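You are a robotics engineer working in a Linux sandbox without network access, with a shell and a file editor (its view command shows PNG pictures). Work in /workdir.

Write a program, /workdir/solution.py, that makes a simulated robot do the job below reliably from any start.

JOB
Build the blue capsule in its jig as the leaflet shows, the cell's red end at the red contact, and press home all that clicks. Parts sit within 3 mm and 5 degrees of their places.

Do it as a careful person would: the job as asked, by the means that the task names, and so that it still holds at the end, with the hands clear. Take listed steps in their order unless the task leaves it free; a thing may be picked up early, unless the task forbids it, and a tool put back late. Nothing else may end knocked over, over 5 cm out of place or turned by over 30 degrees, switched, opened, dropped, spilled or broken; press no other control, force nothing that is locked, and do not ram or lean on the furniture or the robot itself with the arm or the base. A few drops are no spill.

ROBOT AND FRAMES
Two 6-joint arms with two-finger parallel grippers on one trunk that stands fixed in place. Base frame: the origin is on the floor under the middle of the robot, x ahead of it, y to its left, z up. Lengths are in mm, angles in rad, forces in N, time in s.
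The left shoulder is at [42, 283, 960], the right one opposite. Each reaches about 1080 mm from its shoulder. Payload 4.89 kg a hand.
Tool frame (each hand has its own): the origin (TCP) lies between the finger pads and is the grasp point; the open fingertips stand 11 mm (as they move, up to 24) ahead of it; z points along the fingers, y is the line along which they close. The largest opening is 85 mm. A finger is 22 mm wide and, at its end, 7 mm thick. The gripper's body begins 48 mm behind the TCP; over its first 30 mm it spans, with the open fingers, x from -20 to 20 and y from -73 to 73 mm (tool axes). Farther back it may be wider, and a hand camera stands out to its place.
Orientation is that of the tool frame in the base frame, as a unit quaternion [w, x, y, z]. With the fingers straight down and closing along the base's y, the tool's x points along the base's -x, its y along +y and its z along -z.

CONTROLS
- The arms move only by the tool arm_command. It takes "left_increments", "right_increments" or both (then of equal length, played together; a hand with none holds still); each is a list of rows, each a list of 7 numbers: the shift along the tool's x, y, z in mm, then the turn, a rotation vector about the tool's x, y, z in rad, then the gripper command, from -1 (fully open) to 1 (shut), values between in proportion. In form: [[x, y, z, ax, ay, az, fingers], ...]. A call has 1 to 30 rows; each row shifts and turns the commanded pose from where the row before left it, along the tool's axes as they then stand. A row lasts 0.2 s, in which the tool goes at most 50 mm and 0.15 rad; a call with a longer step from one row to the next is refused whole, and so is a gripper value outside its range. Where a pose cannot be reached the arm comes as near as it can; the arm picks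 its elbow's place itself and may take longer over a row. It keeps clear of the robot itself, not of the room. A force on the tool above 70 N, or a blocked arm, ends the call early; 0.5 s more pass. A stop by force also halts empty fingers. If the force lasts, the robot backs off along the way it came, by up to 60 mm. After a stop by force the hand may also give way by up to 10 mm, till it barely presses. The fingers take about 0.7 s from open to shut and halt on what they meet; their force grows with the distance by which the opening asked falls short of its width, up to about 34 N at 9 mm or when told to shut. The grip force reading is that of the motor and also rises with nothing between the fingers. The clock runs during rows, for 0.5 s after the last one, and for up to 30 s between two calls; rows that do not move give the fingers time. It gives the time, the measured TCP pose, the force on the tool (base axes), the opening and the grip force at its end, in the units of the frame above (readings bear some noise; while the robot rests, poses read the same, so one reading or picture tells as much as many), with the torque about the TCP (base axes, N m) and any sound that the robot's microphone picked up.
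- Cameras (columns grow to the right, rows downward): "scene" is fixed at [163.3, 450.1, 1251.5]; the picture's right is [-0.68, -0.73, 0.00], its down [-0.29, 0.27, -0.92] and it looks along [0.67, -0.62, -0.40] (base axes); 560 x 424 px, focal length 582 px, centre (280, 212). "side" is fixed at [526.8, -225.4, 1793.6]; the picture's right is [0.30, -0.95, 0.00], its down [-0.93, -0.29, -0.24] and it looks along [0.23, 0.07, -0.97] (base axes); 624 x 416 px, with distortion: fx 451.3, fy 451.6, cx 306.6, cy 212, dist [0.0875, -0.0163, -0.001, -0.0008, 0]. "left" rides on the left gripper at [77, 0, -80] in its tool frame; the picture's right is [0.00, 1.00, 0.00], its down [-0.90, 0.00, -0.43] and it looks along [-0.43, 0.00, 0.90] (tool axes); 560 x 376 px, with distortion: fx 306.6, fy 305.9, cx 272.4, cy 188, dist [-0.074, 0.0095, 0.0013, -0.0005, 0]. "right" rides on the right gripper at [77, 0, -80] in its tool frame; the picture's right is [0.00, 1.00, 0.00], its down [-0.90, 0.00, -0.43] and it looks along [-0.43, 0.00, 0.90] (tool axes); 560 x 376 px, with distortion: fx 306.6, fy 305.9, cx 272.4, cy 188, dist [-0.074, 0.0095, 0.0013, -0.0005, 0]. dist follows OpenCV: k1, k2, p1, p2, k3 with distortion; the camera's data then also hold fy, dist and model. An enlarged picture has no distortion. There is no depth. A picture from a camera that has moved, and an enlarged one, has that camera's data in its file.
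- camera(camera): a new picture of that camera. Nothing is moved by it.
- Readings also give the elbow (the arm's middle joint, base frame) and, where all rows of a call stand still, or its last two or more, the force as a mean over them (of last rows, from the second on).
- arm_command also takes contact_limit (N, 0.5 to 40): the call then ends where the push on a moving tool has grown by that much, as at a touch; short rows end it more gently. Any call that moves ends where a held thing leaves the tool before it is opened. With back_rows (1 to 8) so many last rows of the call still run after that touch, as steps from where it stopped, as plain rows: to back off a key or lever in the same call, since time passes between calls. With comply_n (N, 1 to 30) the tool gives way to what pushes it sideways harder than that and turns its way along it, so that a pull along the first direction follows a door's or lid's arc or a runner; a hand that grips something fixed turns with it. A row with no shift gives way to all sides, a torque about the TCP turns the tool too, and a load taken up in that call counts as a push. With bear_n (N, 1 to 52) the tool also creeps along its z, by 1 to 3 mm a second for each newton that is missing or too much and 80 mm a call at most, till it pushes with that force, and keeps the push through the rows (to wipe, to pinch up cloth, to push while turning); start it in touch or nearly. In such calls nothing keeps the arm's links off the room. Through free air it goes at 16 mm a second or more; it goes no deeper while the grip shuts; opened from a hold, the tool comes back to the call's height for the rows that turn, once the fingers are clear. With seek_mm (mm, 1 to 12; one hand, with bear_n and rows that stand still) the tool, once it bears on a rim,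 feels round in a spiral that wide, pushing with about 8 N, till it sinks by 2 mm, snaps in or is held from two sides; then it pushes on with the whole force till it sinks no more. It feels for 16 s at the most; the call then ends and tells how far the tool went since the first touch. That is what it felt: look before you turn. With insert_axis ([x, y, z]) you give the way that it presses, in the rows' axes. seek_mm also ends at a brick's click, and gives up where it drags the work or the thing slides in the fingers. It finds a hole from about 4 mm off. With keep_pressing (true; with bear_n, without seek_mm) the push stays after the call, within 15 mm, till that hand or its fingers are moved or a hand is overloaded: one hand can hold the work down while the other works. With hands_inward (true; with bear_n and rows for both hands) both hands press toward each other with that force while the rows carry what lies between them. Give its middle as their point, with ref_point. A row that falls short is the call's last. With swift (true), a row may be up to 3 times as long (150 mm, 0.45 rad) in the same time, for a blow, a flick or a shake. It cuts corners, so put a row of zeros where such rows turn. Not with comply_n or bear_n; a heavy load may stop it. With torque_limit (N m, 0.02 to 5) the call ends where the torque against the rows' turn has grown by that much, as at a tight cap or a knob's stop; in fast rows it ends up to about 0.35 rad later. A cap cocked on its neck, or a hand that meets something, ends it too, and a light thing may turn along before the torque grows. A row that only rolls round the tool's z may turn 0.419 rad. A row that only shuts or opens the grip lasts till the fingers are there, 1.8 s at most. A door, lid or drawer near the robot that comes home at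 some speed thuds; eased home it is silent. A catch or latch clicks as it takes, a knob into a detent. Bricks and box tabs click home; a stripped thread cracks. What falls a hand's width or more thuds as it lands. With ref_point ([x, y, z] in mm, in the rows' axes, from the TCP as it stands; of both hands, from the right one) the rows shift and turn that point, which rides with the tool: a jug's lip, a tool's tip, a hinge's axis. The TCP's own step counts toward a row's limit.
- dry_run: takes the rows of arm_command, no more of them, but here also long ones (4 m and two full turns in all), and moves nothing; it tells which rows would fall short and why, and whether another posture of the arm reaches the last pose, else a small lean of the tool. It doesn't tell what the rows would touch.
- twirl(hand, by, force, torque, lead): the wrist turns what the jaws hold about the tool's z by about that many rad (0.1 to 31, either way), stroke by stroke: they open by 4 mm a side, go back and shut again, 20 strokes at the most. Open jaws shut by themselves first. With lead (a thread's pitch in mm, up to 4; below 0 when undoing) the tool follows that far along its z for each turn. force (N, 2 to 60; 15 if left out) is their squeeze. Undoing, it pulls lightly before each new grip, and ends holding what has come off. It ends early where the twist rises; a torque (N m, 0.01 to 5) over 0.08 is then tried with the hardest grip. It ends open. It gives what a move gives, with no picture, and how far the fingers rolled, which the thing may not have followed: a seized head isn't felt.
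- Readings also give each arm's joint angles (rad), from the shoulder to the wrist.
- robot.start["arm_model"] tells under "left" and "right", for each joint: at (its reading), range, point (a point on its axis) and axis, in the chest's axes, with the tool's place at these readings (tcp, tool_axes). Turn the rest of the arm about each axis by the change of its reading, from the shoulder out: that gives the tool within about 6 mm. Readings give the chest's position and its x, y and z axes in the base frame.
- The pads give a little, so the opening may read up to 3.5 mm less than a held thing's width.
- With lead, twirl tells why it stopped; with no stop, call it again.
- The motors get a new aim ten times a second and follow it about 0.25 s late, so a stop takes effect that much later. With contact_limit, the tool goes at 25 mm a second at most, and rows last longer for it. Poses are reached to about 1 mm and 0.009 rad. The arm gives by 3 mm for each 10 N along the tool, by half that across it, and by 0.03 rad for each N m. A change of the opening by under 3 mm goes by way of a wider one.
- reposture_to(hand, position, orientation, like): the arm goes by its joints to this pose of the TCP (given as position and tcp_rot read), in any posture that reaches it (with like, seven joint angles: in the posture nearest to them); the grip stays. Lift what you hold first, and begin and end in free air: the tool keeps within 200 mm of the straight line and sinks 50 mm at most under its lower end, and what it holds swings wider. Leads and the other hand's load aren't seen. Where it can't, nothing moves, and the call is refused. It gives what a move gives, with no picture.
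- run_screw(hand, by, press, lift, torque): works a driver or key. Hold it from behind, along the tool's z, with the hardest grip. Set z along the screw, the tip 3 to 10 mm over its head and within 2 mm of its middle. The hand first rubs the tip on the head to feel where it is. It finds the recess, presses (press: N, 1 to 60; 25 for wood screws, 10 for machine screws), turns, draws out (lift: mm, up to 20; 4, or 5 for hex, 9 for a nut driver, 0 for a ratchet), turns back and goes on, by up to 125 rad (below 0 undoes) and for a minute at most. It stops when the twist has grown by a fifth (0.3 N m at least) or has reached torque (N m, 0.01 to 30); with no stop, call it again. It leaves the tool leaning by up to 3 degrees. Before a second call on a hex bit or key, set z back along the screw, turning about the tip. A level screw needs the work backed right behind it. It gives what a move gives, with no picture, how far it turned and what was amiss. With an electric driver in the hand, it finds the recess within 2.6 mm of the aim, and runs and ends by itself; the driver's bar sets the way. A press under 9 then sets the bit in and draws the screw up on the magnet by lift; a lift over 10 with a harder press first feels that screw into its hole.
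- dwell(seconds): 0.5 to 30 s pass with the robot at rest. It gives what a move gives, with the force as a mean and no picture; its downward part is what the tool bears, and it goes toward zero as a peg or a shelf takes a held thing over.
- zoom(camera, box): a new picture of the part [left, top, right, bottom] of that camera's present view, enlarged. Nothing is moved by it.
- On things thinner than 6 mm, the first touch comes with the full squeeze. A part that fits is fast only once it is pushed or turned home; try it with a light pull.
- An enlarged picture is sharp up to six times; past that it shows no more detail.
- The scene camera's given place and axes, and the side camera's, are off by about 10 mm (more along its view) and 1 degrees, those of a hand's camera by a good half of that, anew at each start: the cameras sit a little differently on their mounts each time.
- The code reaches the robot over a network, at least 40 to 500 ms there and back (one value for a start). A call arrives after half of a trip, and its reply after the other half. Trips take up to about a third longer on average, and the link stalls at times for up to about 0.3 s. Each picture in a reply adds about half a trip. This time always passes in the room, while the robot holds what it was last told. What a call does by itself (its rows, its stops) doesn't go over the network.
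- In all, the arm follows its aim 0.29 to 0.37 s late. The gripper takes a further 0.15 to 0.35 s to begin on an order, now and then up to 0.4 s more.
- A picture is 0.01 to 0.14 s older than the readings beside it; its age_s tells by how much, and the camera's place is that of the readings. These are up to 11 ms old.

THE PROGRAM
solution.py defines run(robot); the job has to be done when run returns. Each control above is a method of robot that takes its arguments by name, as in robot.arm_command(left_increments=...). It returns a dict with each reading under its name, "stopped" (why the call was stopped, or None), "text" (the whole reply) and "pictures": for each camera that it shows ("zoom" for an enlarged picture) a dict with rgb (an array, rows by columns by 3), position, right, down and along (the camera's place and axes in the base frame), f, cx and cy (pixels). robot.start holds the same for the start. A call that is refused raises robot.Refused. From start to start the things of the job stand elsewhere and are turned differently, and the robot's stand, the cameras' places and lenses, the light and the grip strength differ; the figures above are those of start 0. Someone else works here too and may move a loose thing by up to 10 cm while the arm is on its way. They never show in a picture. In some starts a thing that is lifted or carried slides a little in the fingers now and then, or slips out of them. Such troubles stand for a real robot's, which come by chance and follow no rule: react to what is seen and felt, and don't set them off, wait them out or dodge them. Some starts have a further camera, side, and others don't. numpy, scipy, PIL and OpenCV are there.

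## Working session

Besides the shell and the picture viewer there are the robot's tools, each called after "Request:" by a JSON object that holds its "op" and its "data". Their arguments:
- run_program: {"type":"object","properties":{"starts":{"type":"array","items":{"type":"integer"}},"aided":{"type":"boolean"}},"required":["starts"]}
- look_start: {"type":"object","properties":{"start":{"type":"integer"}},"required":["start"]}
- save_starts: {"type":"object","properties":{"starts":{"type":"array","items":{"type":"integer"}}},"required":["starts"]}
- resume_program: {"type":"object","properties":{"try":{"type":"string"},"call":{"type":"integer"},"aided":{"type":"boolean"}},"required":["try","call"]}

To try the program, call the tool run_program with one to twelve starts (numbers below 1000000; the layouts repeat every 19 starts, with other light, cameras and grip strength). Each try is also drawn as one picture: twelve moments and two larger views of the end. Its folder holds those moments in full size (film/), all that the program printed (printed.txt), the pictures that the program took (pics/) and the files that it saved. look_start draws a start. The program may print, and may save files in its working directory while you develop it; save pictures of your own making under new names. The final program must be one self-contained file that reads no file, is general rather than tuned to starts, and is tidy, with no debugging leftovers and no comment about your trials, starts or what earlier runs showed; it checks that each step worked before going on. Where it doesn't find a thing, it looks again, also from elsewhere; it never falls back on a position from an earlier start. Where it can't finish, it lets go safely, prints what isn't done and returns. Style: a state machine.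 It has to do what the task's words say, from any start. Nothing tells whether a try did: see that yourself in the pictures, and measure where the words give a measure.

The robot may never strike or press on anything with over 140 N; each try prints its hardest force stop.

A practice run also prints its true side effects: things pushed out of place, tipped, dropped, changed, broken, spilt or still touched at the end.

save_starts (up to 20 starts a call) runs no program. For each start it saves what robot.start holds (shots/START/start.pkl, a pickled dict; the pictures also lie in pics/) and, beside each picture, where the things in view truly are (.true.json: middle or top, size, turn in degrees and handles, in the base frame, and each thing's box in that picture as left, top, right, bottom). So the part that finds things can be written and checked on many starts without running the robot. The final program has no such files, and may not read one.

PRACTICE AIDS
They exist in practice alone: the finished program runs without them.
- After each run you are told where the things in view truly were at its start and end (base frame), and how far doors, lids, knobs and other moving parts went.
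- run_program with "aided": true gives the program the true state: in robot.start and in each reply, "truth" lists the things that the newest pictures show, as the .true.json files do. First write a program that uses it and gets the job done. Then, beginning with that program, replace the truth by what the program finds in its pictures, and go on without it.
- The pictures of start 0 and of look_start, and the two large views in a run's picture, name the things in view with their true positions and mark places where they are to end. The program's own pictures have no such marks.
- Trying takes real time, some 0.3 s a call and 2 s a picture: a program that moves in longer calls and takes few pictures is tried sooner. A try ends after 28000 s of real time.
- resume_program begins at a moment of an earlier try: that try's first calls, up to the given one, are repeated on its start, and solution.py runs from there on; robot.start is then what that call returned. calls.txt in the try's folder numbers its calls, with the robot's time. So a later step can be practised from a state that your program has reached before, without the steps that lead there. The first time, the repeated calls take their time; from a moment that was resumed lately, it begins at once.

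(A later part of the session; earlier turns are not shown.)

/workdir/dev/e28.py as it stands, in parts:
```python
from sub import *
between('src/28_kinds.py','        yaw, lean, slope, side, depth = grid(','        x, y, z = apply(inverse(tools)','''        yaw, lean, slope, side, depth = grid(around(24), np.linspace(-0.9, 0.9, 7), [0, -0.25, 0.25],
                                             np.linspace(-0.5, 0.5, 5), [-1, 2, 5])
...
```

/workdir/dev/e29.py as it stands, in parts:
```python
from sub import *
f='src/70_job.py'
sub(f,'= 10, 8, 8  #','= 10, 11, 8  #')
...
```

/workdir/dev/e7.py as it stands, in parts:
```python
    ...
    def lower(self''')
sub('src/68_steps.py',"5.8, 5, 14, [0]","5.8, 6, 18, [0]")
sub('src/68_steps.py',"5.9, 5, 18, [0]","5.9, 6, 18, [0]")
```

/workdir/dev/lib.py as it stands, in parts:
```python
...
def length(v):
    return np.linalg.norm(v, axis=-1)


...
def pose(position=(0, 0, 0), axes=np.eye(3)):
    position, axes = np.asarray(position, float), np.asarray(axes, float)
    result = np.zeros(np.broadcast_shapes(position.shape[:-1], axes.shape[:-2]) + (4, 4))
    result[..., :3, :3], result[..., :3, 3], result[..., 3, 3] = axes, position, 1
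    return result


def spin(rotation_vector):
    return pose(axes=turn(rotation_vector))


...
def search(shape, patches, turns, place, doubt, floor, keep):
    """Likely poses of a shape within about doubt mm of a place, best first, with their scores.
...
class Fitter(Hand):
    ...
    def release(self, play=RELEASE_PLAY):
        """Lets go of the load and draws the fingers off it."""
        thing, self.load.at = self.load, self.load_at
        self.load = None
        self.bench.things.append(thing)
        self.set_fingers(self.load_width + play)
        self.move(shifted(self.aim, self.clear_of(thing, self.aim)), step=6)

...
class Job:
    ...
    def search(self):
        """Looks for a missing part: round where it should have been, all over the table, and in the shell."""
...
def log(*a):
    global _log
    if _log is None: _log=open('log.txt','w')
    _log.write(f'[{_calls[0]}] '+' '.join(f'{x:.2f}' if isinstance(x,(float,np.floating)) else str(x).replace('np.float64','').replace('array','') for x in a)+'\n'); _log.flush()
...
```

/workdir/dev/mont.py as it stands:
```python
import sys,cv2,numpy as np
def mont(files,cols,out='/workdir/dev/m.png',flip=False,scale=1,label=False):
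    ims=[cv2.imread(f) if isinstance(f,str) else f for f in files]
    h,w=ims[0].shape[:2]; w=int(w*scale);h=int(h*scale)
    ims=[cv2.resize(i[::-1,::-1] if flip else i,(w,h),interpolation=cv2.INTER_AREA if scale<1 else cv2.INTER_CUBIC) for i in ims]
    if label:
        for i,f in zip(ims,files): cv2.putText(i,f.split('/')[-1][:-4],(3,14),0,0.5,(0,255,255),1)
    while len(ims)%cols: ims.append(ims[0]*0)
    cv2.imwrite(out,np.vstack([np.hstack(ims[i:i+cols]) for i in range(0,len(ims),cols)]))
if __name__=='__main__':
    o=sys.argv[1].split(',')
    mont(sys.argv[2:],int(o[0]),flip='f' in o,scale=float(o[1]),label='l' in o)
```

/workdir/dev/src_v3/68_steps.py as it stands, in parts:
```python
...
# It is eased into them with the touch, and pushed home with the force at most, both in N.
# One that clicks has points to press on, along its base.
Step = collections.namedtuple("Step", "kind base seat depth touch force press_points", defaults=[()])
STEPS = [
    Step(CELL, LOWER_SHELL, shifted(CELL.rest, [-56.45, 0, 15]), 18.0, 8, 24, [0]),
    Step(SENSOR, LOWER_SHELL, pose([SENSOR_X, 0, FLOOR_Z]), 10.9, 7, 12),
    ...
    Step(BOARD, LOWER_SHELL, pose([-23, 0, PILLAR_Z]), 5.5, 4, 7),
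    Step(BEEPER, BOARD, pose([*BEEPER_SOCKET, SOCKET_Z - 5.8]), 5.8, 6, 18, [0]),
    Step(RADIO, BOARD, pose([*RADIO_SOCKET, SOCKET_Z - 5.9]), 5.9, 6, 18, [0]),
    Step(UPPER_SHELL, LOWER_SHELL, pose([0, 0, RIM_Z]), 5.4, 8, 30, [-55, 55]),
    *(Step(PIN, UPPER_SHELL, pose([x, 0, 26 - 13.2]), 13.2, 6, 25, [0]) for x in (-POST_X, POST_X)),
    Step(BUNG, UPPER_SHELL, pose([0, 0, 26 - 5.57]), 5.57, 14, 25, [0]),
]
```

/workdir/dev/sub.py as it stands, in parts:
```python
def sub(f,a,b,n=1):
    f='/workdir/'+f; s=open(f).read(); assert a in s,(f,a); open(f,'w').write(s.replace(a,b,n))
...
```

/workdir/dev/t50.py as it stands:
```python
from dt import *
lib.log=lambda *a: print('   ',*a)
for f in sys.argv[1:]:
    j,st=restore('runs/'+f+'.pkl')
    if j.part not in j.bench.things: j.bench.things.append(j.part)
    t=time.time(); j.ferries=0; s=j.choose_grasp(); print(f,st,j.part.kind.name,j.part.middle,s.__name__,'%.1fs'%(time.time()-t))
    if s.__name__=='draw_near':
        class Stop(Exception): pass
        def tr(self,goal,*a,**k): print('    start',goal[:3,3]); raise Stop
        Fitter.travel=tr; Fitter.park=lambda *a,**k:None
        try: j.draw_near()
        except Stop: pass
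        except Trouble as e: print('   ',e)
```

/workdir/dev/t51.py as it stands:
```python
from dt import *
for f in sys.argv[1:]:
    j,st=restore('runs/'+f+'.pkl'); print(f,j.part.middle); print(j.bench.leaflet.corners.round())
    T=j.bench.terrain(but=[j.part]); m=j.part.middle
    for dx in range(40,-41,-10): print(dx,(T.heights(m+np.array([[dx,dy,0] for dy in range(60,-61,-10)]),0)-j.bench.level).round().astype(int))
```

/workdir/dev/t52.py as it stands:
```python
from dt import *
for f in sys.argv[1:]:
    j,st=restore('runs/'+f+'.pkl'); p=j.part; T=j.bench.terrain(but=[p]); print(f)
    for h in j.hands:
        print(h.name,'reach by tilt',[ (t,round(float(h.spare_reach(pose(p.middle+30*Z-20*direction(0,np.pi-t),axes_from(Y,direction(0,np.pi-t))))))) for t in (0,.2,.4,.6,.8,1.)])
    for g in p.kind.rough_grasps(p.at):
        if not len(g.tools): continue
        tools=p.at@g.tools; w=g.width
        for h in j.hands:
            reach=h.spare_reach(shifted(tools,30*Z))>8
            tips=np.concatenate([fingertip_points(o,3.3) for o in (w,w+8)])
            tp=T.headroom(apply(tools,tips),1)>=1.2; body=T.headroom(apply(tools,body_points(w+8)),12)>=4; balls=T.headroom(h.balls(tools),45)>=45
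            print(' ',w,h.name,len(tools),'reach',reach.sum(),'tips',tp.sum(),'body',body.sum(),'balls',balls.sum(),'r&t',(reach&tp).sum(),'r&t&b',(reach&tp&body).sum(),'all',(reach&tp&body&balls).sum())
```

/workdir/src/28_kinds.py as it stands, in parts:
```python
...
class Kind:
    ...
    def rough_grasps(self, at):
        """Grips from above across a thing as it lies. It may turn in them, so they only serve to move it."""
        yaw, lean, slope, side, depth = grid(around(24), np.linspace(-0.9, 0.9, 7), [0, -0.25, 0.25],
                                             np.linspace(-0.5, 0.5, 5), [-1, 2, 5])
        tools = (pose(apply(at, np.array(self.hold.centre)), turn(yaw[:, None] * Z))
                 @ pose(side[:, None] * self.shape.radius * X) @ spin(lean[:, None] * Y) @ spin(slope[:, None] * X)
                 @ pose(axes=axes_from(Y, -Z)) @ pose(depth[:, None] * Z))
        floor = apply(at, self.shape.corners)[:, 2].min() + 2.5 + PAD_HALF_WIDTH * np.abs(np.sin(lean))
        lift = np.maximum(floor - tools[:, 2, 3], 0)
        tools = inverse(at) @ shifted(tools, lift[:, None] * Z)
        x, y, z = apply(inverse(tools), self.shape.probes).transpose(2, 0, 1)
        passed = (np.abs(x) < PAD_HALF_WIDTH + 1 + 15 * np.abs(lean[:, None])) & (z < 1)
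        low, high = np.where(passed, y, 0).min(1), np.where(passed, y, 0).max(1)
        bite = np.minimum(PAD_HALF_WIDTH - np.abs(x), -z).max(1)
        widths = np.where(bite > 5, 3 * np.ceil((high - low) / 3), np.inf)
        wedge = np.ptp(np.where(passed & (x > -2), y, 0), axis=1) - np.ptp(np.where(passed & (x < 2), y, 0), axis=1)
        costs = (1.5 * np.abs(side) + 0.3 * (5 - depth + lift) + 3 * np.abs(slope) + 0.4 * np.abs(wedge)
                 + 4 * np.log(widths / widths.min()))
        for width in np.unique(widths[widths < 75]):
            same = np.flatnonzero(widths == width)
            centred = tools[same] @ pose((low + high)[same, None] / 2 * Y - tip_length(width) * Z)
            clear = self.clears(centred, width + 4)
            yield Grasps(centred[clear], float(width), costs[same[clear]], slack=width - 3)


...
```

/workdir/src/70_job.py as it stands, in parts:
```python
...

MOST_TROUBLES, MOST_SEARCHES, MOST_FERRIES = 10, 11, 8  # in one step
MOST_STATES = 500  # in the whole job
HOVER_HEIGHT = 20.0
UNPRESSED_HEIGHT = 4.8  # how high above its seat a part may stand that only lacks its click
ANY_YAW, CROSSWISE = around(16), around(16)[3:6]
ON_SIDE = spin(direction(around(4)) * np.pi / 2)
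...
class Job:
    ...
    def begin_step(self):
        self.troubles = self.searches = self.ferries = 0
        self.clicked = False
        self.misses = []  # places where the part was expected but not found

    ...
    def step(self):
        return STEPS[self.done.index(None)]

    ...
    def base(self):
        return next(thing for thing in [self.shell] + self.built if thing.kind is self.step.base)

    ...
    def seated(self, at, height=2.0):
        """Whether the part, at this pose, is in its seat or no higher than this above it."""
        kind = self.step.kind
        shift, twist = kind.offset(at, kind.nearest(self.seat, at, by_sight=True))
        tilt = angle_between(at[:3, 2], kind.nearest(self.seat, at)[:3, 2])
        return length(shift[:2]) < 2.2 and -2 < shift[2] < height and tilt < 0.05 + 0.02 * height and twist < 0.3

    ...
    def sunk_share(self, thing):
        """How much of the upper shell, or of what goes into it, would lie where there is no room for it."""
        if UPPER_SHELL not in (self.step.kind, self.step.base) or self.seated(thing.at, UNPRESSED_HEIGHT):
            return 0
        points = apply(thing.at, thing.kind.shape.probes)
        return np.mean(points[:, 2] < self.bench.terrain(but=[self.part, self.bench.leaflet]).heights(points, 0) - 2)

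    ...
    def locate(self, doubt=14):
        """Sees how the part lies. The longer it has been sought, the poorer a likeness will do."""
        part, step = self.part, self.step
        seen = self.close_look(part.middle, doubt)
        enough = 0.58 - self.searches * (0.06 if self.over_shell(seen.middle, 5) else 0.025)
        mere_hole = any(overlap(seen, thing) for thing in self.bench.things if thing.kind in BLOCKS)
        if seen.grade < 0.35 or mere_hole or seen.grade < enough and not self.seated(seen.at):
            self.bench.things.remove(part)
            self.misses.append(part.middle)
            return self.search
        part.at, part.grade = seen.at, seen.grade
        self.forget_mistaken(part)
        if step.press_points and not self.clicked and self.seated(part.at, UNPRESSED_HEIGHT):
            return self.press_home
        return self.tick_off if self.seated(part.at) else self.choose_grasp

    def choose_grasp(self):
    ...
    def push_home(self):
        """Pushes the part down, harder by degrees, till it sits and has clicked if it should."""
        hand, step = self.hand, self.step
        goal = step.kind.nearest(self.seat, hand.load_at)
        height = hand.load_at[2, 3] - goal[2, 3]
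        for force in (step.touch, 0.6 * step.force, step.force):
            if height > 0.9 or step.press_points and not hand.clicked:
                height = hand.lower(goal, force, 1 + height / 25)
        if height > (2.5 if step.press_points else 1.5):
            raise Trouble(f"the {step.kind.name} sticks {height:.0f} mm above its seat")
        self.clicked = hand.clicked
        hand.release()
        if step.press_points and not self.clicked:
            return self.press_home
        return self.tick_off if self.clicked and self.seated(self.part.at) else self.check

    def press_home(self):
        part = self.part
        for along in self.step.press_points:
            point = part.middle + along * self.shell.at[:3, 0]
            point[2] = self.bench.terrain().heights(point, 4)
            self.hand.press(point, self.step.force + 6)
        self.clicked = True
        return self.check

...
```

View /workdir/dev/m.png

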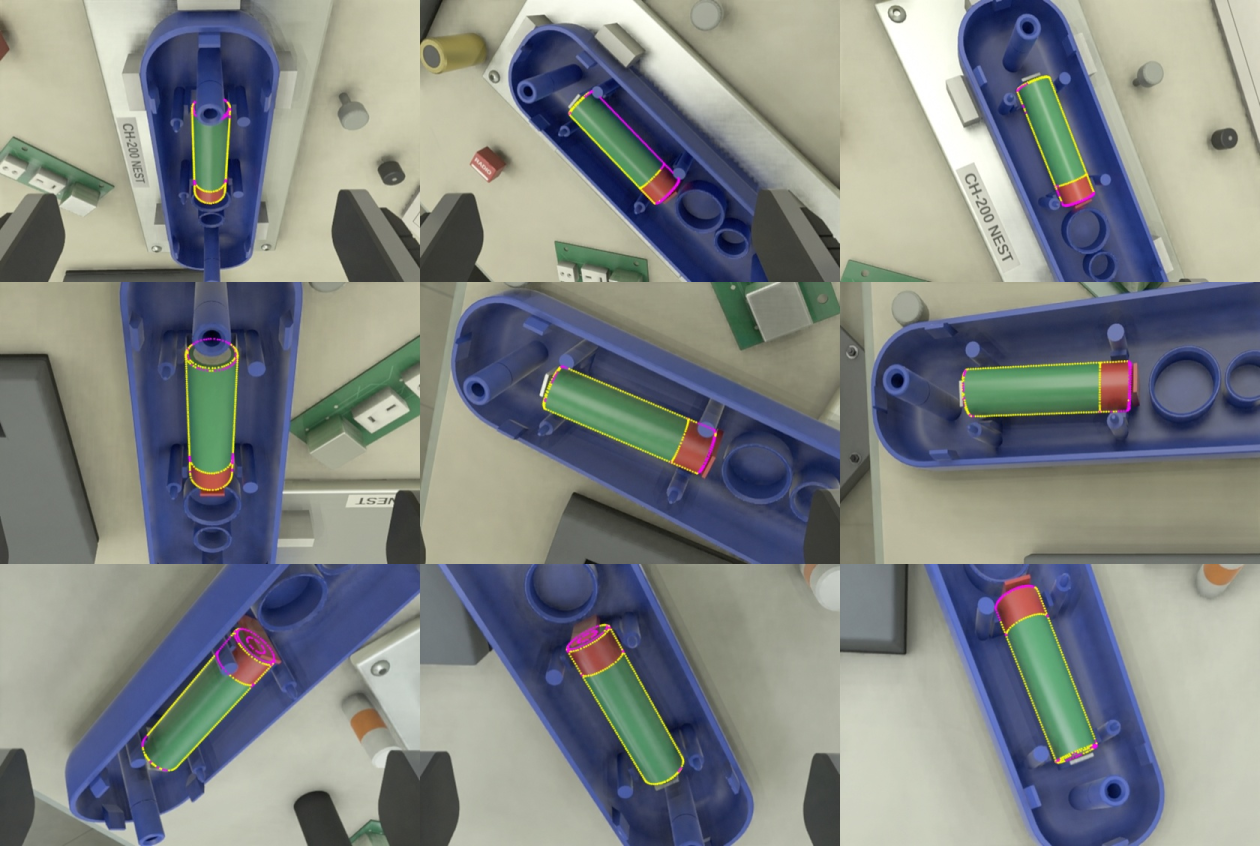

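```bash
cd /workdir; echo "=== 221"; sed -n '/next_step 11/,$p' runs/039_start221/log.txt | grep -v 'stock\|STATE' | head -26 | cut -c1-170; grep -E 'SPIN|turned in|seated' runs/039_start221/log.txt | cut -c1-150;  for s in 241 242; do echo "=== $s"; tac runs/039_start$s/log.txt | sed '/DROP/q' | tac | grep -E 'DROP|TROUBLE|located|rake|plan|took|END|tick|REAL' | grep -v ' 0.00 moved' | head -20 | cut -c1-170; tail -3 runs/039_start$s/log.txt | cut -c1-150; cat runs/039_start$s/printed.txt; done; export OMP_NUM_THREADS=1; python dev/t51.py 039_start243/s0509 039_start244/s0306 | grep -v '^ \[\|^\[\['; python dev/mont.py 1,0.6 runs/039_start243/v0509_loc.jpg runs/039_start244/v0306_loc.jpg runs/039_start245/v0434_loc.jpg
```

```text
=== 221
[879]   located rubber bung [ 767.5 -294.2  739.6] yaw -39.3 tilt 0.2 0.97 moved [ 0.98  0.5  -1.06]
[879]   plan 4.35 best 4.31 right w 18.94 tilt 0.15 tip [-0.  -0.   8.4] 
[881]   hover support 0.99
[886]   took 18.80 18.94
[890]     in hand 0.86 (([-0.2 , -0.79, -0.34]), (0.030135244730878405))
[895]       creep [ 856.14 -144.97    2.6 ] [0.3 0.2 1.2]
[896]       creep [ 856.14 -144.97    2.  ] [0.8 0.3 3.5]
[897]       creep [ 856.28 -145.02    1.4 ] [-0.6 -0.7  4.6]
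[898]       creep [ 856.28 -145.12    0.2 ] [-0.9 -0.5  6.1]
[899]       creep [ 856.28 -145.12   -0.2 ] [-2.5 -1.1  7.5]
[900]    reply {'contact_limit': 14} stopped in row 6 (right hand)
[900]     lower 14 [0.07 0.63 3.47] F [-0.3 -0.3  3.3]
[901]    reply {'contact_limit': 15.0} stopped in row 10 (right hand)
[901]     lower 15.00 [0.07 0.73 3.37] F [-0.3  0.2  1.7]
[902]    reply {'contact_limit': 25} stopped in row 14 (right hand)
[902]     lower 25 [0.32 1.37 2.57] F [-2.6  1.2  3.4]
[902] TROUBLE the rubber bung sticks 3 mm above its seat
[909]       searched 0.65 (([-0.18,  0.84, -0.85]), (0.1563551123426213))
[909]     in hand 0.67 (([-0.18,  0.76, -0.84]), (0.15625224653878822))
[911]    reply {} heard: snap
[912]    reply {'contact_limit': 3} stopped in row 3 (right hand)
[912]     lower 3 [-8.71  2.03 16.68] F [-6.4 -1.2  2.2]
[914]    reply {} heard: pop
[920]   located rubber bung [726.5 -88.3 739.9] yaw -34.0 tilt 0.4 0.47 moved [ -4.77  -0.29 -16.17]
[939]   located rubber bung [756.   46.9 747. ] yaw 1.6 tilt 90.3 0.00 moved [3.05 3.93 0.37]
[992]   located rubber bung [ 993.6 -758.1  750.4] yaw 7.5 tilt 76.5 0.00 moved [ 7.61 -4.58  1.91]
[206]   seated? 0.60 (([-0.14, -0.03,  0.13]), (0.005552813544470068)) True
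[237]   seated? 0.54 (([0.15, 0.62, 0.32]), (0.007340529430298464)) True
[267]   seated? 0.51 (([-0.55,  0.8 ,  0.11]), (0.005815565172933177)) True
[355]   seated? 0.55 (([-0.35,  0.55,  0.05]), (0.0021915380818467614)) True
[385]   seated? 0.75 (([0.07, 0.08, 0.07]), (0.02794203143633325)) True
[456] SPIN 18.01
[513]   seated? 0.85 (([ 1.54, -0.15,  0.14]), (0.04322166765419666)) True
[872]   seated? 0.77 (([ 1.1 , -0.12, -0.23]), (0.016452953747361783)) True
=== 241
[929] DROP push pin 11 13 [-1.02 74.61 73.72]
[930] TROUBLE test drop
[955]   located push pin [1007.1    9.1  747.1] yaw 21.1 tilt 88.9 0.79 moved [20.64 -6.48 -4.49]
[955]   plan 6.69 best 4.63 right w 15.00 tilt 34.38 tip [-1.56  0.91 17.87] FERRY [729.7 -84.2 746.5] yaw 111.1 tilt 88.9
[964] TROUBLE the grip on the push pin failed
[973]   located push pin [1018.8   16.   746.4] yaw 31.5 tilt 87.5 0.76 moved [13.72  7.98 -0.37]
[973]   plan 7.71 best 4.63 left w 15.00 tilt 51.57 tip [-2.27  3.28 18.76] FERRY [730.7 -86.2 746.2] yaw 121.5 tilt 87.5
[982]   took 13.50 15.00
[984] TROUBLE the left arm was stopped: stopped in row 4 (left hand): the held thing left the tool; the commanded pose is now the measured one
[1054]   located push pin [749.7  52.4 747. ] yaw 17.6 tilt 89.9 0.74 moved [ 1.67  1.33 -3.55]
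[1054] TROUBLE there is no way to take the push pin
[1063]   located push pin [ 793.5 -263.4  741.3] yaw -10.9 tilt 37.0 0.85 moved [-10.49   1.42  -2.97]
[1063]   plan 3.98 best 4.63 right w 13.92 tilt 7.37 tip [ 1.99  0.53 14.82] FERRY [740.  -80.  739.9] yaw 7.5 tilt 0.0
[1070]   took 13.80 13.92
[1080]   located push pin [741.1 -80.  740. ] yaw 29.6 tilt 0.3 0.87 moved [ 0.76  0.06 -0.26]
[1080]   plan 4.63 best 4.63 right w 13.92 tilt 0.32 tip [ 0.   0.  16.4] 
[1087]   took 14.00 13.92
[1103] STATE tick_off 9 cpu 138 clock 1804.20
[1223]   located push pin [864.7 -34.2 753.2] yaw 12.3 tilt 118.6 -0.08 moved [  7.47  14.23 -12.12]
[1229]   located push pin [905.8 -93.1 759.8] yaw -35.8 tilt 27.8 0.28 moved [ 44.12  -2.82 -39.32]
[1378] STATE search 10 cpu 175 clock 2038.80
[1378] STATE search_shell 10 cpu 175 clock 2038.80
[1378] END 10
built 10
=== 242
[1038] DROP push pin 2 10 [-60.12 -76.07  57.28]
[1039] TROUBLE test drop
[1066]   located push pin [ 688.1 -132.   762.4] yaw 176.6 tilt 179.8 0.80 moved [0.14 0.43 0.25]
[1066]   plan 7.04 best 4.33 right w 13.92 tilt 56.26 tip [ 0.   -7.16 11.86] FERRY [669.7 -94.3 756.8] yaw 112.5 tilt 90.0
[1073]   took 14.00 13.92
[1083]   located push pin [668.6 -94.3 746.8] yaw 12.6 tilt 89.7 0.85 moved [-1.39 -0.68 -6.78]
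[1083]   plan 2.25 best 4.33 right w 15.00 tilt 0.00 tip [ 4.5  -0.02 17.87] FERRY [ 680.8 -101.1  746.7] yaw 80.1 tilt 89.7
[1090]   took 14.60 15.00
[1100]   located push pin [ 680.5 -100.6  746.6] yaw 4.3 tilt 89.9 0.83 moved [0.21 0.11 0.54]
[1100]   plan 7.42 best 4.33 right w 13.92 tilt 45.02 tip [ 0.82 -3.07 12.6 ] FERRY [680.  -90.  739.8] yaw -82.5 tilt 0.0
[1107]   took 14.30 13.92
[1117]   located push pin [679.  -92.5 739.7] yaw -4.2 tilt 0.2 0.85 moved [-1.31 -3.11 -0.91]
[1117]   plan 4.33 best 4.33 right w 13.92 tilt 0.20 tip [-0.   0.  16.4] 
[1124]   took 13.90 13.92
[1138] STATE tick_off 10 cpu 134 clock 2313.00
[1138] END 10
[1136]     lower 15.00 [ 0.24  0.17 -0.11] F [-3.3 -1.3 12.9]
[1138] STATE tick_off 10 cpu 134 clock 2313.00
[1138] END 10
built 10
039_start243/s0509 [ 722.989 -384.167  747.06 ]
40 [ 8  8  8  8  8  0  0 18 18 18 18 18 18]
30 [ 0  0  0  0  0  0  0  0 18 18 18 18 18]
20 [ 0  0  0  0  0  0  0 18 18  0 18 18 18]
10 [ 0  0  0  0  0  0  0 18 18 18 18 18 18]
0 [ 0  0  0  0  0  0  0 18 18 18 18 18 18]
-10 [ 0  0  0  0  0  0  0 18 18 18 18  0 18]
-20 [ 0  0  0  0  0  0  0 18 18 18 18 18 18]
-30 [ 0  0  0  0  0  0  0 18 18 18 18 18 18]
-40 [ 0  0  0  0  0  0  0 18 18 18 18 18  0]
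039_start244/s0306 [868.598 -82.743 746.952]
40 [18 18  0 18 18  0  0  0  0  0  8  8  8]
30 [18 18 18  0 18  0 17 18 20  0  8  8 25]
20 [18 18 18  0 18  0  0  0  0  0  8  8  8]
10 [18 18 18 18 18  0  0  0  0  0  8  8  8]
0 [18 18 18 18  0  0  0  0  0  0  8  8  8]
-10 [18 18 18 18 18  0  0  0  0  0  8 10  8]
-20 [18 18 18 18 18  0  0  0  0  0  0  0  0]
-30 [ 0 18 18 18 18  0  0  0  0  0  0  0  0]
-40 [18 18 18  0 18  0  0  0  0  0  0  0  0]
```

View /workdir/dev/m.png

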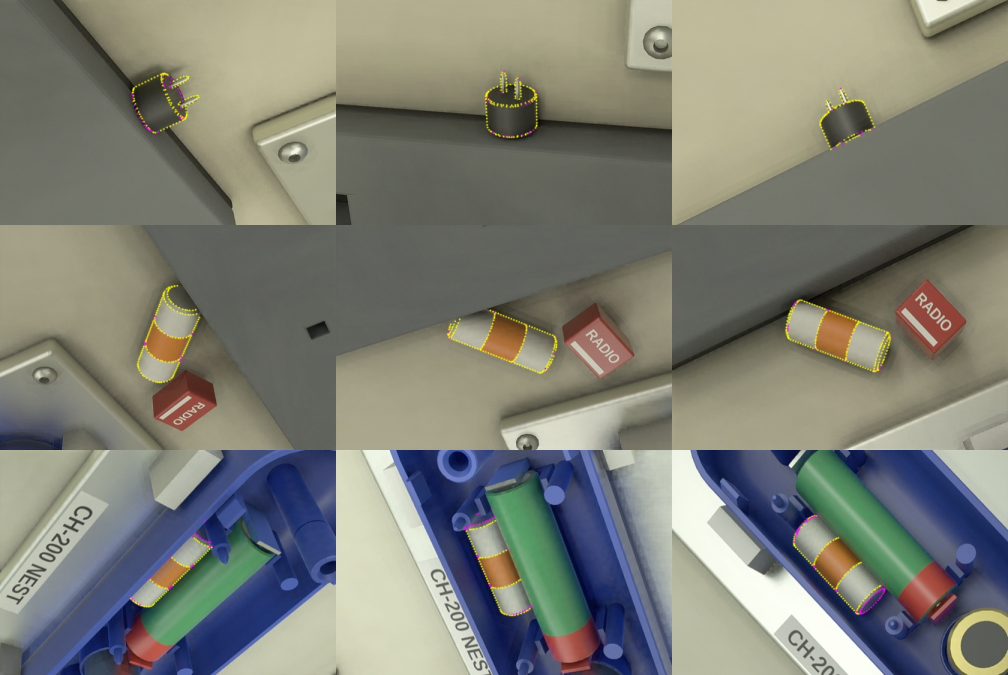

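```bash
cd /workdir/dev; export OMP_NUM_THREADS=1; cat > e30.py <<'E'
from sub import *
f='src/28_kinds.py'
sub(f,'np.linspace(-0.5, 0.5, 5), [-1, 2, 5])','np.linspace(-1, 1, 9), [-1, 2, 5])')
sub(f,'''                 @ pose(side[:, None] * self.shape.radius * X) @ spin(lean[:, None] * Y) @ spin(slope[:, None] * X)
                 @ pose(axes''','''                 @ pose(side[:, None] * (6 + 0.4 * self.shape.radius) * X) @ spin(lean[:, None] * Y)
                 @ spin(slope[:, None] * X) @ pose(axes''')
sub(f,'1.5 * np.abs(side) +','0.5 * np.abs(side) + 1.5 * side ** 2 +')
sub(f,''' + 3 * np.abs(slope) + 0.4 * np.abs(wedge)
                 + 4''',''' + 3 * np.abs(slope)
                 + 0.4 * np.abs(wedge) + 4''')
E
python e30.py; cd ..; bash dev/build.sh dev/harness.py dev/drops.py; python dev/t50.py 039_start243/s0509 039_start244/s0306 039_start241/s1054 039_start241/s0955 037_start221/s0467 039_start245/s0434; python dev/t52.py 039_start244/s0306 | grep right | head -5; python dev/t51.py 039_start241/s1054 | grep -v '^ \[\|^\[\['; sed -n 103,178p src/40_arm.py; grep -h -B3 -A3 "STATE press_home" runs/03[4579]_*/log.txt | grep -E "lower|press |seated" | cut -c1-120 | head -40
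```

```text
      plan 6.836337582070002 best 3.8475979327201384 right w 15.0 tilt 0.0 tip [2.332 3.622 0.527] FERRY [ 662.9 -153.2  747. ] yaw -64.4 tilt 88.1
039_start243/s0509 recover beeper module [ 722.989 -384.167  747.06 ] pick 6.2s
039_start244/s0306 recover drying cartridge [868.598 -82.743 746.952] draw_near 3.4s
    there is no way to take the drying cartridge
      plan 10.21934588851599 best 4.6273831595787005 right w 24.0 tilt 17.188733853924685 tip [-5.994 -2.079 10.28 ] FERRY [751.1 -80.9 746.8] yaw 85.1 tilt 89.9
039_start241/s1054 recover push pin [746.312  63.019 747.039] pick 3.0s
      plan 6.37374565527072 best 4.6273831595787005 right w 15.0 tilt 34.37746770784939 tip [-1.382  1.083 16.868] FERRY [729.7 -84.2 746.5] yaw 111.1 tilt 88.9
039_start241/s0955 pick push pin [1011.293   -1.229  747.297] pick 2.6s
      plan 7.8006578190324785 best 3.840352956165858 right w 18.0 tilt 34.3774677078494 tip [-2.256 -0.941  9.328] FERRY [747.8 -90.9 746.7] yaw 83.5 tilt 89.9
037_start221/s0467 draw_near beeper module [1016.075  -50.145  746.485] pick 3.5s
039_start245/s0434 recover drying cartridge [ 793.506 -167.975  758.919] draw_near 3.2s
    there is no way to take the drying cartridge
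right reach by tilt [(0, 43), (0.2, 91), (0.4, 134), (0.6, 167), (0.8, 187), (1.0, 192)]
  15.0 right 844 reach 488 tips 0 body 520 balls 844 r&t 0 r&t&b 0 all 0
  18.0 right 1416 reach 790 tips 0 body 846 balls 1408 r&t 0 r&t&b 0 all 0
  21.0 right 1454 reach 795 tips 0 body 898 balls 1436 r&t 0 r&t&b 0 all 0
  24.0 right 1044 reach 596 tips 0 body 640 balls 1038 r&t 0 r&t&b 0 all 0
039_start241/s1054 [746.312  63.019 747.039]
40 [18 18 18 18 18 18 18 18  0  0  0  0  0]
30 [18 18  0 18  0 18 18 18  0  0  0  0  0]
20 [18 18 18 18 18 18 18 18 18  0  0  0  0]
10 [18  0  0  0 18 18 18  0  0  0  0  0  0]
0 [18 18 18 18  0  0  0  0  0  0  0  0  0]
-10 [18 18  0  0  0  0  0  0  0  0  0  0  0]
-20 [0 0 0 0 0 0 0 0 0 0 0 0 0]
-30 [0 0 0 0 0 0 0 0 0 0 0 0 0]
-40 [0 0 0 0 0 0 0 0 0 0 0 0 0]

    def path(self, start, goal, step=40.0, split=1):
        """Poses along a straight line, split of them to a row, with the wrist turning evenly."""
        first, last = np.array(self.angles(start)[1:]), np.array(self.angles(goal)[1:])
        shift = goal[:3, 3] - start[:3, 3]
        for count in itertools.count(max(1, int(np.ceil(length(shift) / step)))):
            share = np.linspace(0, 1, count * split + 1)[:, None]
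            poses = self.compose(start[:3, 3] + share * shift, *(first + share * (last - first)).T)
            turns = rotvec(poses[:-1, :3, :3].transpose(0, 2, 1) @ poses[1:, :3, :3])
            if length(turns).max() * split < 0.145 or count > 200:
                return poses[1:]

    def follow(self, poses, opening=None, **options):
        """Goes through the poses, a row each. Tells whether the way was cut short."""
        if opening is not None:
            self.asked_opening = float(np.clip(opening, 0, FULL_OPENING))
        fingers = 1 - 2 * self.asked_opening / FULL_OPENING
        for first in range(0, len(poses), 30):
            rows, began = [], self.aim
            for goal in poses[first:first + 30]:
                step = inverse(self.aim) @ goal
                rows.append([*map(float, step[:3, 3]), *map(float, rotvec(step[:3, :3])), fingers])
                self.aim = goal
            self.note(self.robot.arm_command(**{self.name + "_increments": rows}, **options))
            if self.reply["stopped"]:
                way = unit(self.aim[:3, 3] - began[:3, 3])
                on_line = shifted(began, way * (way @ (self.at[:3, 3] - began[:3, 3])))
                straight = length(on_line[:3, 3] - self.at[:3, 3]) < 3 and "contact_limit" in options
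                self.aim = on_line if straight else self.at.copy()
                return True
        return False

    def settle(self, gain=0.25):
        """In free air the tool stands where it was told to, but for a little scatter."""
        error = self.at[:3, 3] - self.aim[:3, 3]
        twist = rotvec(self.at[:3, :3] @ self.aim[:3, :3].T)
        self.aim = pose(self.aim[:3, 3] + np.where(np.abs(error) > 2.2, 0.9, gain) * error,
                        turn((0.9 if length(twist) > 0.02 else 0.3) * twist) @ self.aim[:3, :3])

    def fly(self, poses, opening=None):
        """Goes through these poses in free air, and eases into the last."""
        poses = [self.aim, *poses]
        last = inverse(poses[-2]) @ poses[-1]
        if length(last[:3, 3]) > 8 or length(rotvec(last[:3, :3])) > 0.03:
            poses.insert(-1, poses[-2] @ pose(0.8 * last[:3, 3], turn(0.8 * rotvec(last[:3, :3]))))
        if self.follow(poses[1:] + poses[-1:], opening):
            raise Trouble(f"the {self.name} arm was stopped: {self.reply['stopped']}")
        if "out of reach" in self.reply["text"] and length(self.at[:3, 3] - self.aim[:3, 3]) > 3:
            self.aim = self.at.copy()
            raise Trouble(f"the {self.name} arm fell short of its goal")
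        self.settle()

    def move(self, goal, opening=None, step=40.0):
        self.fly(self.path(self.aim, goal, step), opening)

    def feel(self, shift, limit, step=2.0):
        """Goes straight on till something pushes back this hard. Tells whether it did."""
        count = int(np.clip(np.ceil(length(shift) / step), 1, 30))
        poses = [shifted(self.aim, shift * share) for share in np.arange(1, count + 1) / count]
        return self.follow(poses, contact_limit=limit)

    def approach(self, position, limit):
        """Feels its way to a place in legs, each of which makes up for the miss of the one before.

        Tells whether it got there.
        """
        for share, gain in ((0.45, 0.75), (0.6, 0.45), (1, 0)):
            if self.feel(share * (position - self.aim[:3, 3]), limit, step=3):
                return length(position - self.at[:3, 3]) < 2.5
            if gain:
                self.settle(gain)
        return True

    def set_fingers(self, opening):
        self.follow([self.aim], opening)

[766]     lower 15.00 [ 1.78 -0.    0.5 ] F [1.4 0.9 2.7]
[767]     lower 25 [ 1.3  -0.83  0.5 ] F [-3.3  0.9 24.4]
[771]     press 31 4.74 F [-1.9 -0.4  2.5]
[505]     lower 10.80 [0.74 0.13 0.28] F [-0.3  0.3  1.7]
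[506]     lower 18 [ 1.17  0.37 -0.02] F [-3.  -1.  16.9]
[510]     press 24 5.32 F [0.5 0.1 4.7]
```

```bash
cd /workdir; python - <<'E'
import glob,re,numpy as np,collections
D=collections.defaultdict(list); H=collections.defaultdict(list)
for f in glob.glob('runs/03[24579]_*/log.txt'):
    n=None; last=None
    for l in open(f):
        m=re.search(r'STATE (\w+) (\d+)',l)
        if m:
            if last is not None: H[n].append(last); last=None
            st,n=m[1],int(m[2])
        if 'seated?' in l:
            v=[float(x) for x in re.findall(r'-?\d+\.\d*',l.split('seated?')[1])]; D[n].append((round(np.hypot(v[1],v[2]),1),v[0],f[5:17]))
        if ' lower ' in l and st=='push_home':
            v=[float(x) for x in re.findall(r'-?\d+\.?\d*',l.split('lower')[1])]; last=(v[3],round(np.hypot(v[1],v[2]),1),v[0])
for n in sorted(D): print('check',n,len(D[n]),[(float(a),b,c) for a,b,c in sorted(D[n])[-3:]])
for n in sorted(H):
    a=np.array(H[n]); print('push',n,len(a),'heights',np.sort(a[:,0])[-4:],'side',np.sort(a[:,1])[-4:],'forces',dict(collections.Counter(a[:,2].tolist())))
E
sed -n '/^\[89[01]\]/,/^\[904\]/p' runs/039_start221/log.txt | grep -v creep | cut -c1-140 | head -5; python dev/mont.py 1,1 runs/039_start221/v0890_hand.jpg
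```

```text
check 1 50 [(1.3, 0.58, '034_start184'), (1.6, 0.56, '032_start169'), (1.7, 0.57, '039_start244')]
check 2 47 [(1.1, 0.76, '032_start159'), (1.4, 0.46, '039_start239'), (1.4, 0.68, '035_start199')]
check 3 46 [(1.1, 0.57, '035_start196'), (1.1, 0.68, '037_start225'), (1.4, 0.61, '034_start186')]
check 4 47 [(1.3, 0.54, '035_start194'), (1.3, 0.62, '035_start196'), (1.4, 0.63, '032_start163')]
check 5 47 [(0.9, 0.72, '037_start218'), (1.1, 0.67, '037_start217'), (1.2, 0.7, '039_start241')]
check 6 1 [(1.5, 0.85, '039_start221')]
check 10 1 [(1.1, 0.77, '039_start221')]
check 11 1 [(1.9, 0.81, '035_start197')]
push 0 53 heights [0.38 0.39 0.4  0.45] side [0.9 0.9 1.  1.2] forces {14.4: 53}
push 1 50 heights [0.55 0.62 0.63 0.74] side [1.  1.2 1.3 1.4] forces {7.0: 50}
push 2 47 heights [0.63 0.65 0.7  0.71] side [0.9 0.9 1.1 1.3] forces {7.0: 47}
push 3 46 heights [0.59 0.59 0.67 0.68] side [1.1 1.1 1.3 1.5] forces {10.0: 45, 9.0: 1}
push 4 48 heights [ 0.64  0.65  0.83 11.98] side [1.1 1.2 1.3 1.4] forces {10.0: 47, 15.0: 1}
push 5 48 heights [0.77 0.85 0.87 2.72] side [0.8 0.9 0.9 1. ] forces {4.0: 47, 7.0: 1}
push 6 33 heights [0.56 0.67 0.67 3.69] side [1.  1.  1.2 4.4] forces {6.0: 1, 10.8: 30, 18.0: 2}
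push 7 36 heights [0.45 0.46 0.5  0.63] side [0.6 0.7 0.7 1. ] forces {6.0: 2, 10.8: 34}
push 8 35 heights [0.6  0.62 0.78 0.81] side [0.8 0.8 0.9 1.1] forces {8.0: 34, 30.0: 1}
push 9 35 heights [0.5  0.59 0.59 0.61] side [0.9 1.  1.  1.4] forces {15.0: 35}
push 10 32 heights [0.42 0.42 0.44 0.5 ] side [0.8 0.8 0.8 1.6] forces {15.0: 31, 25.0: 1}
push 11 31 heights [0.74 0.77 0.8  2.57] side [0.9 1.  1.4 1.5] forces {25.0: 2, 14.0: 29}
[890]     in hand 0.86 (([-0.2 , -0.79, -0.34]), (0.030135244730878405))
[891] STATE insert 11 cpu 93 clock 1494.50
[899] STATE push_home 11 cpu 93 clock 1505.20
[900]    reply {'contact_limit': 14} stopped in row 6 (right hand)
[900]     lower 14 [0.07 0.63 3.47] F [-0.3 -0.3  3.3]
```

View /workdir/dev/m.png

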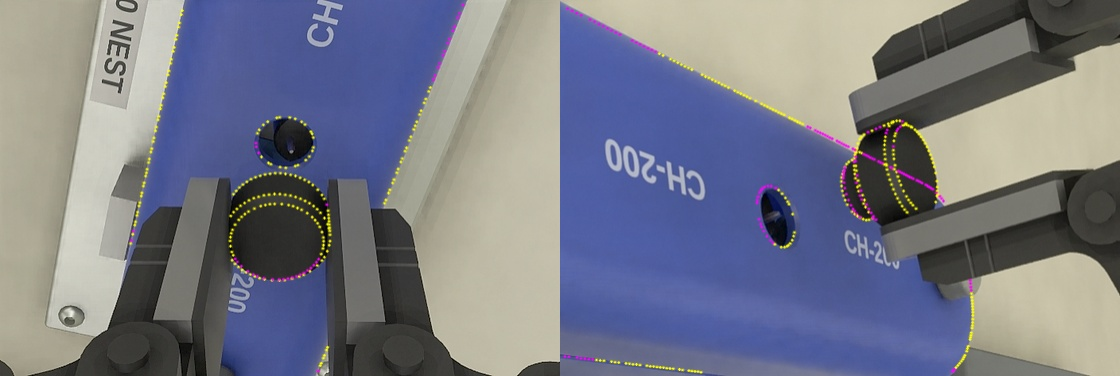

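```bash
cd /workdir/dev; export OMP_NUM_THREADS=1; cat > e31.py <<'E'
from sub import *
f='src/68_steps.py'
sub(f,'''# One that clicks has points to press on, along its base.
Step = collections.namedtuple("Step", "kind base seat depth touch force press_points", defaults=[()])''','''# One that clicks has points to press on, along its base; till then it may stand proud by so many mm.
Step = collections.namedtuple("Step", "kind base seat depth touch force press_points proud", defaults=[(), 1.5])''')
sub(f,'8, 24, [0])','8, 24, [0], 7.5)'); sub(f,'6, 18, [0])','6, 18, [0], 4.8)',2); sub(f,'[-55, 55])','[-55, 55], 4.8)')
sub(f,'6, 25, [0])','6, 25, [0], 7.5)'); sub(f,'14, 25, [0])','14, 25, [0], 4.8)')
f='src/70_job.py'
sub(f,'UNPRESSED_HEIGHT = 4.8  # how high above its seat a part may stand that only lacks its click\n','')
sub(f,'MOST_FERRIES = 10, 11, 8  #','MOST_FERRIES, MOST_PRESSES = 10, 11, 8, 3  #')
sub(f,'''self.ferries = 0
        self.clicked = False
''','''self.ferries = self.presses = 0
''')
sub(f,'self.seated(thing.at, UNPRESSED_HEIGHT)','self.seated(thing.at, self.step.proud)')
sub(f,'length(shift[:2]) < 2.2','length(shift[:2]) < 2.5')
sub(f,'''seen.grade < enough and not self.seated(seen.at):''','''seen.grade < enough and not self.seated(seen.at, max(step.proud, 2)):''')
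sub(f,'''        if step.press_points and not self.clicked and self.seated(part.at, UNPRESSED_HEIGHT):
            return self.press_home
        return self.tick_off if self.seated(part.at) else self.choose_grasp
''','''        if self.seated(part.at) and (self.presses or not step.press_points):
            return self.tick_off
        if step.press_points and self.presses < MOST_PRESSES and self.seated(part.at, step.proud):
            return self.press_home
        return self.choose_grasp
''')
sub(f,'''        if height > (2.5 if step.press_points else 1.5):''','''        if height > min(step.proud, 2.5) and not self.seated(hand.load_at, step.proud):''')
sub(f,'''        self.clicked = hand.clicked
        hand.release()
        if step.press_points and not self.clicked:
            return self.press_home
        return self.tick_off if self.clicked and self.seated(self.part.at) else self.check

    def press_home(self):
        part = self.part
''','''        self.presses = int(hand.clicked)
        hand.release()
        if self.presses and self.seated(self.part.at):
            return self.tick_off
        return self.press_home if step.press_points and not self.presses else self.check

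    def press_home(self):
        """Presses on a part that stands in its guides, a little harder each time."""
        part = self.part
        self.presses += 1
''')
sub(f,'''self.step.force + 6)
        self.clicked = True
''','''min(self.step.force + 2 + 4 * self.presses, 40))
''')
E
python e31.py; cd ..; grep -n "clicked\|presses" src/*.py | cut -c1-170
```

```text
src/40_arm.py:23:        self.clicked = False
src/40_arm.py:33:        self.clicked |= bool(re.search("heard:.*(snap|click)", reply.get("text", "")))
src/65_handling.py:12:    """A hand that takes, fits and presses parts."""
src/70_job.py:28:        self.troubles = self.searches = self.ferries = self.presses = 0
src/70_job.py:233:        if self.seated(part.at) and (self.presses or not step.press_points):
src/70_job.py:235:        if step.press_points and self.presses < MOST_PRESSES and self.seated(part.at, step.proud):
src/70_job.py:416:        hand.clicked = False
src/70_job.py:437:            if not hand.clicked and hand.load_at[2, 3] > goal[2, 3] + step.depth - 1.8:
src/70_job.py:444:        """Pushes the part down, harder by degrees, till it sits and has clicked if it should."""
src/70_job.py:449:            if height > 0.9 or step.press_points and not hand.clicked:
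src/70_job.py:453:        self.presses = int(hand.clicked)
src/70_job.py:455:        if self.presses and self.seated(self.part.at):
src/70_job.py:457:        return self.press_home if step.press_points and not self.presses else self.check
src/70_job.py:462:        self.presses += 1
src/70_job.py:466:            self.hand.press(point, min(self.step.force + 2 + 4 * self.presses, 40))
```

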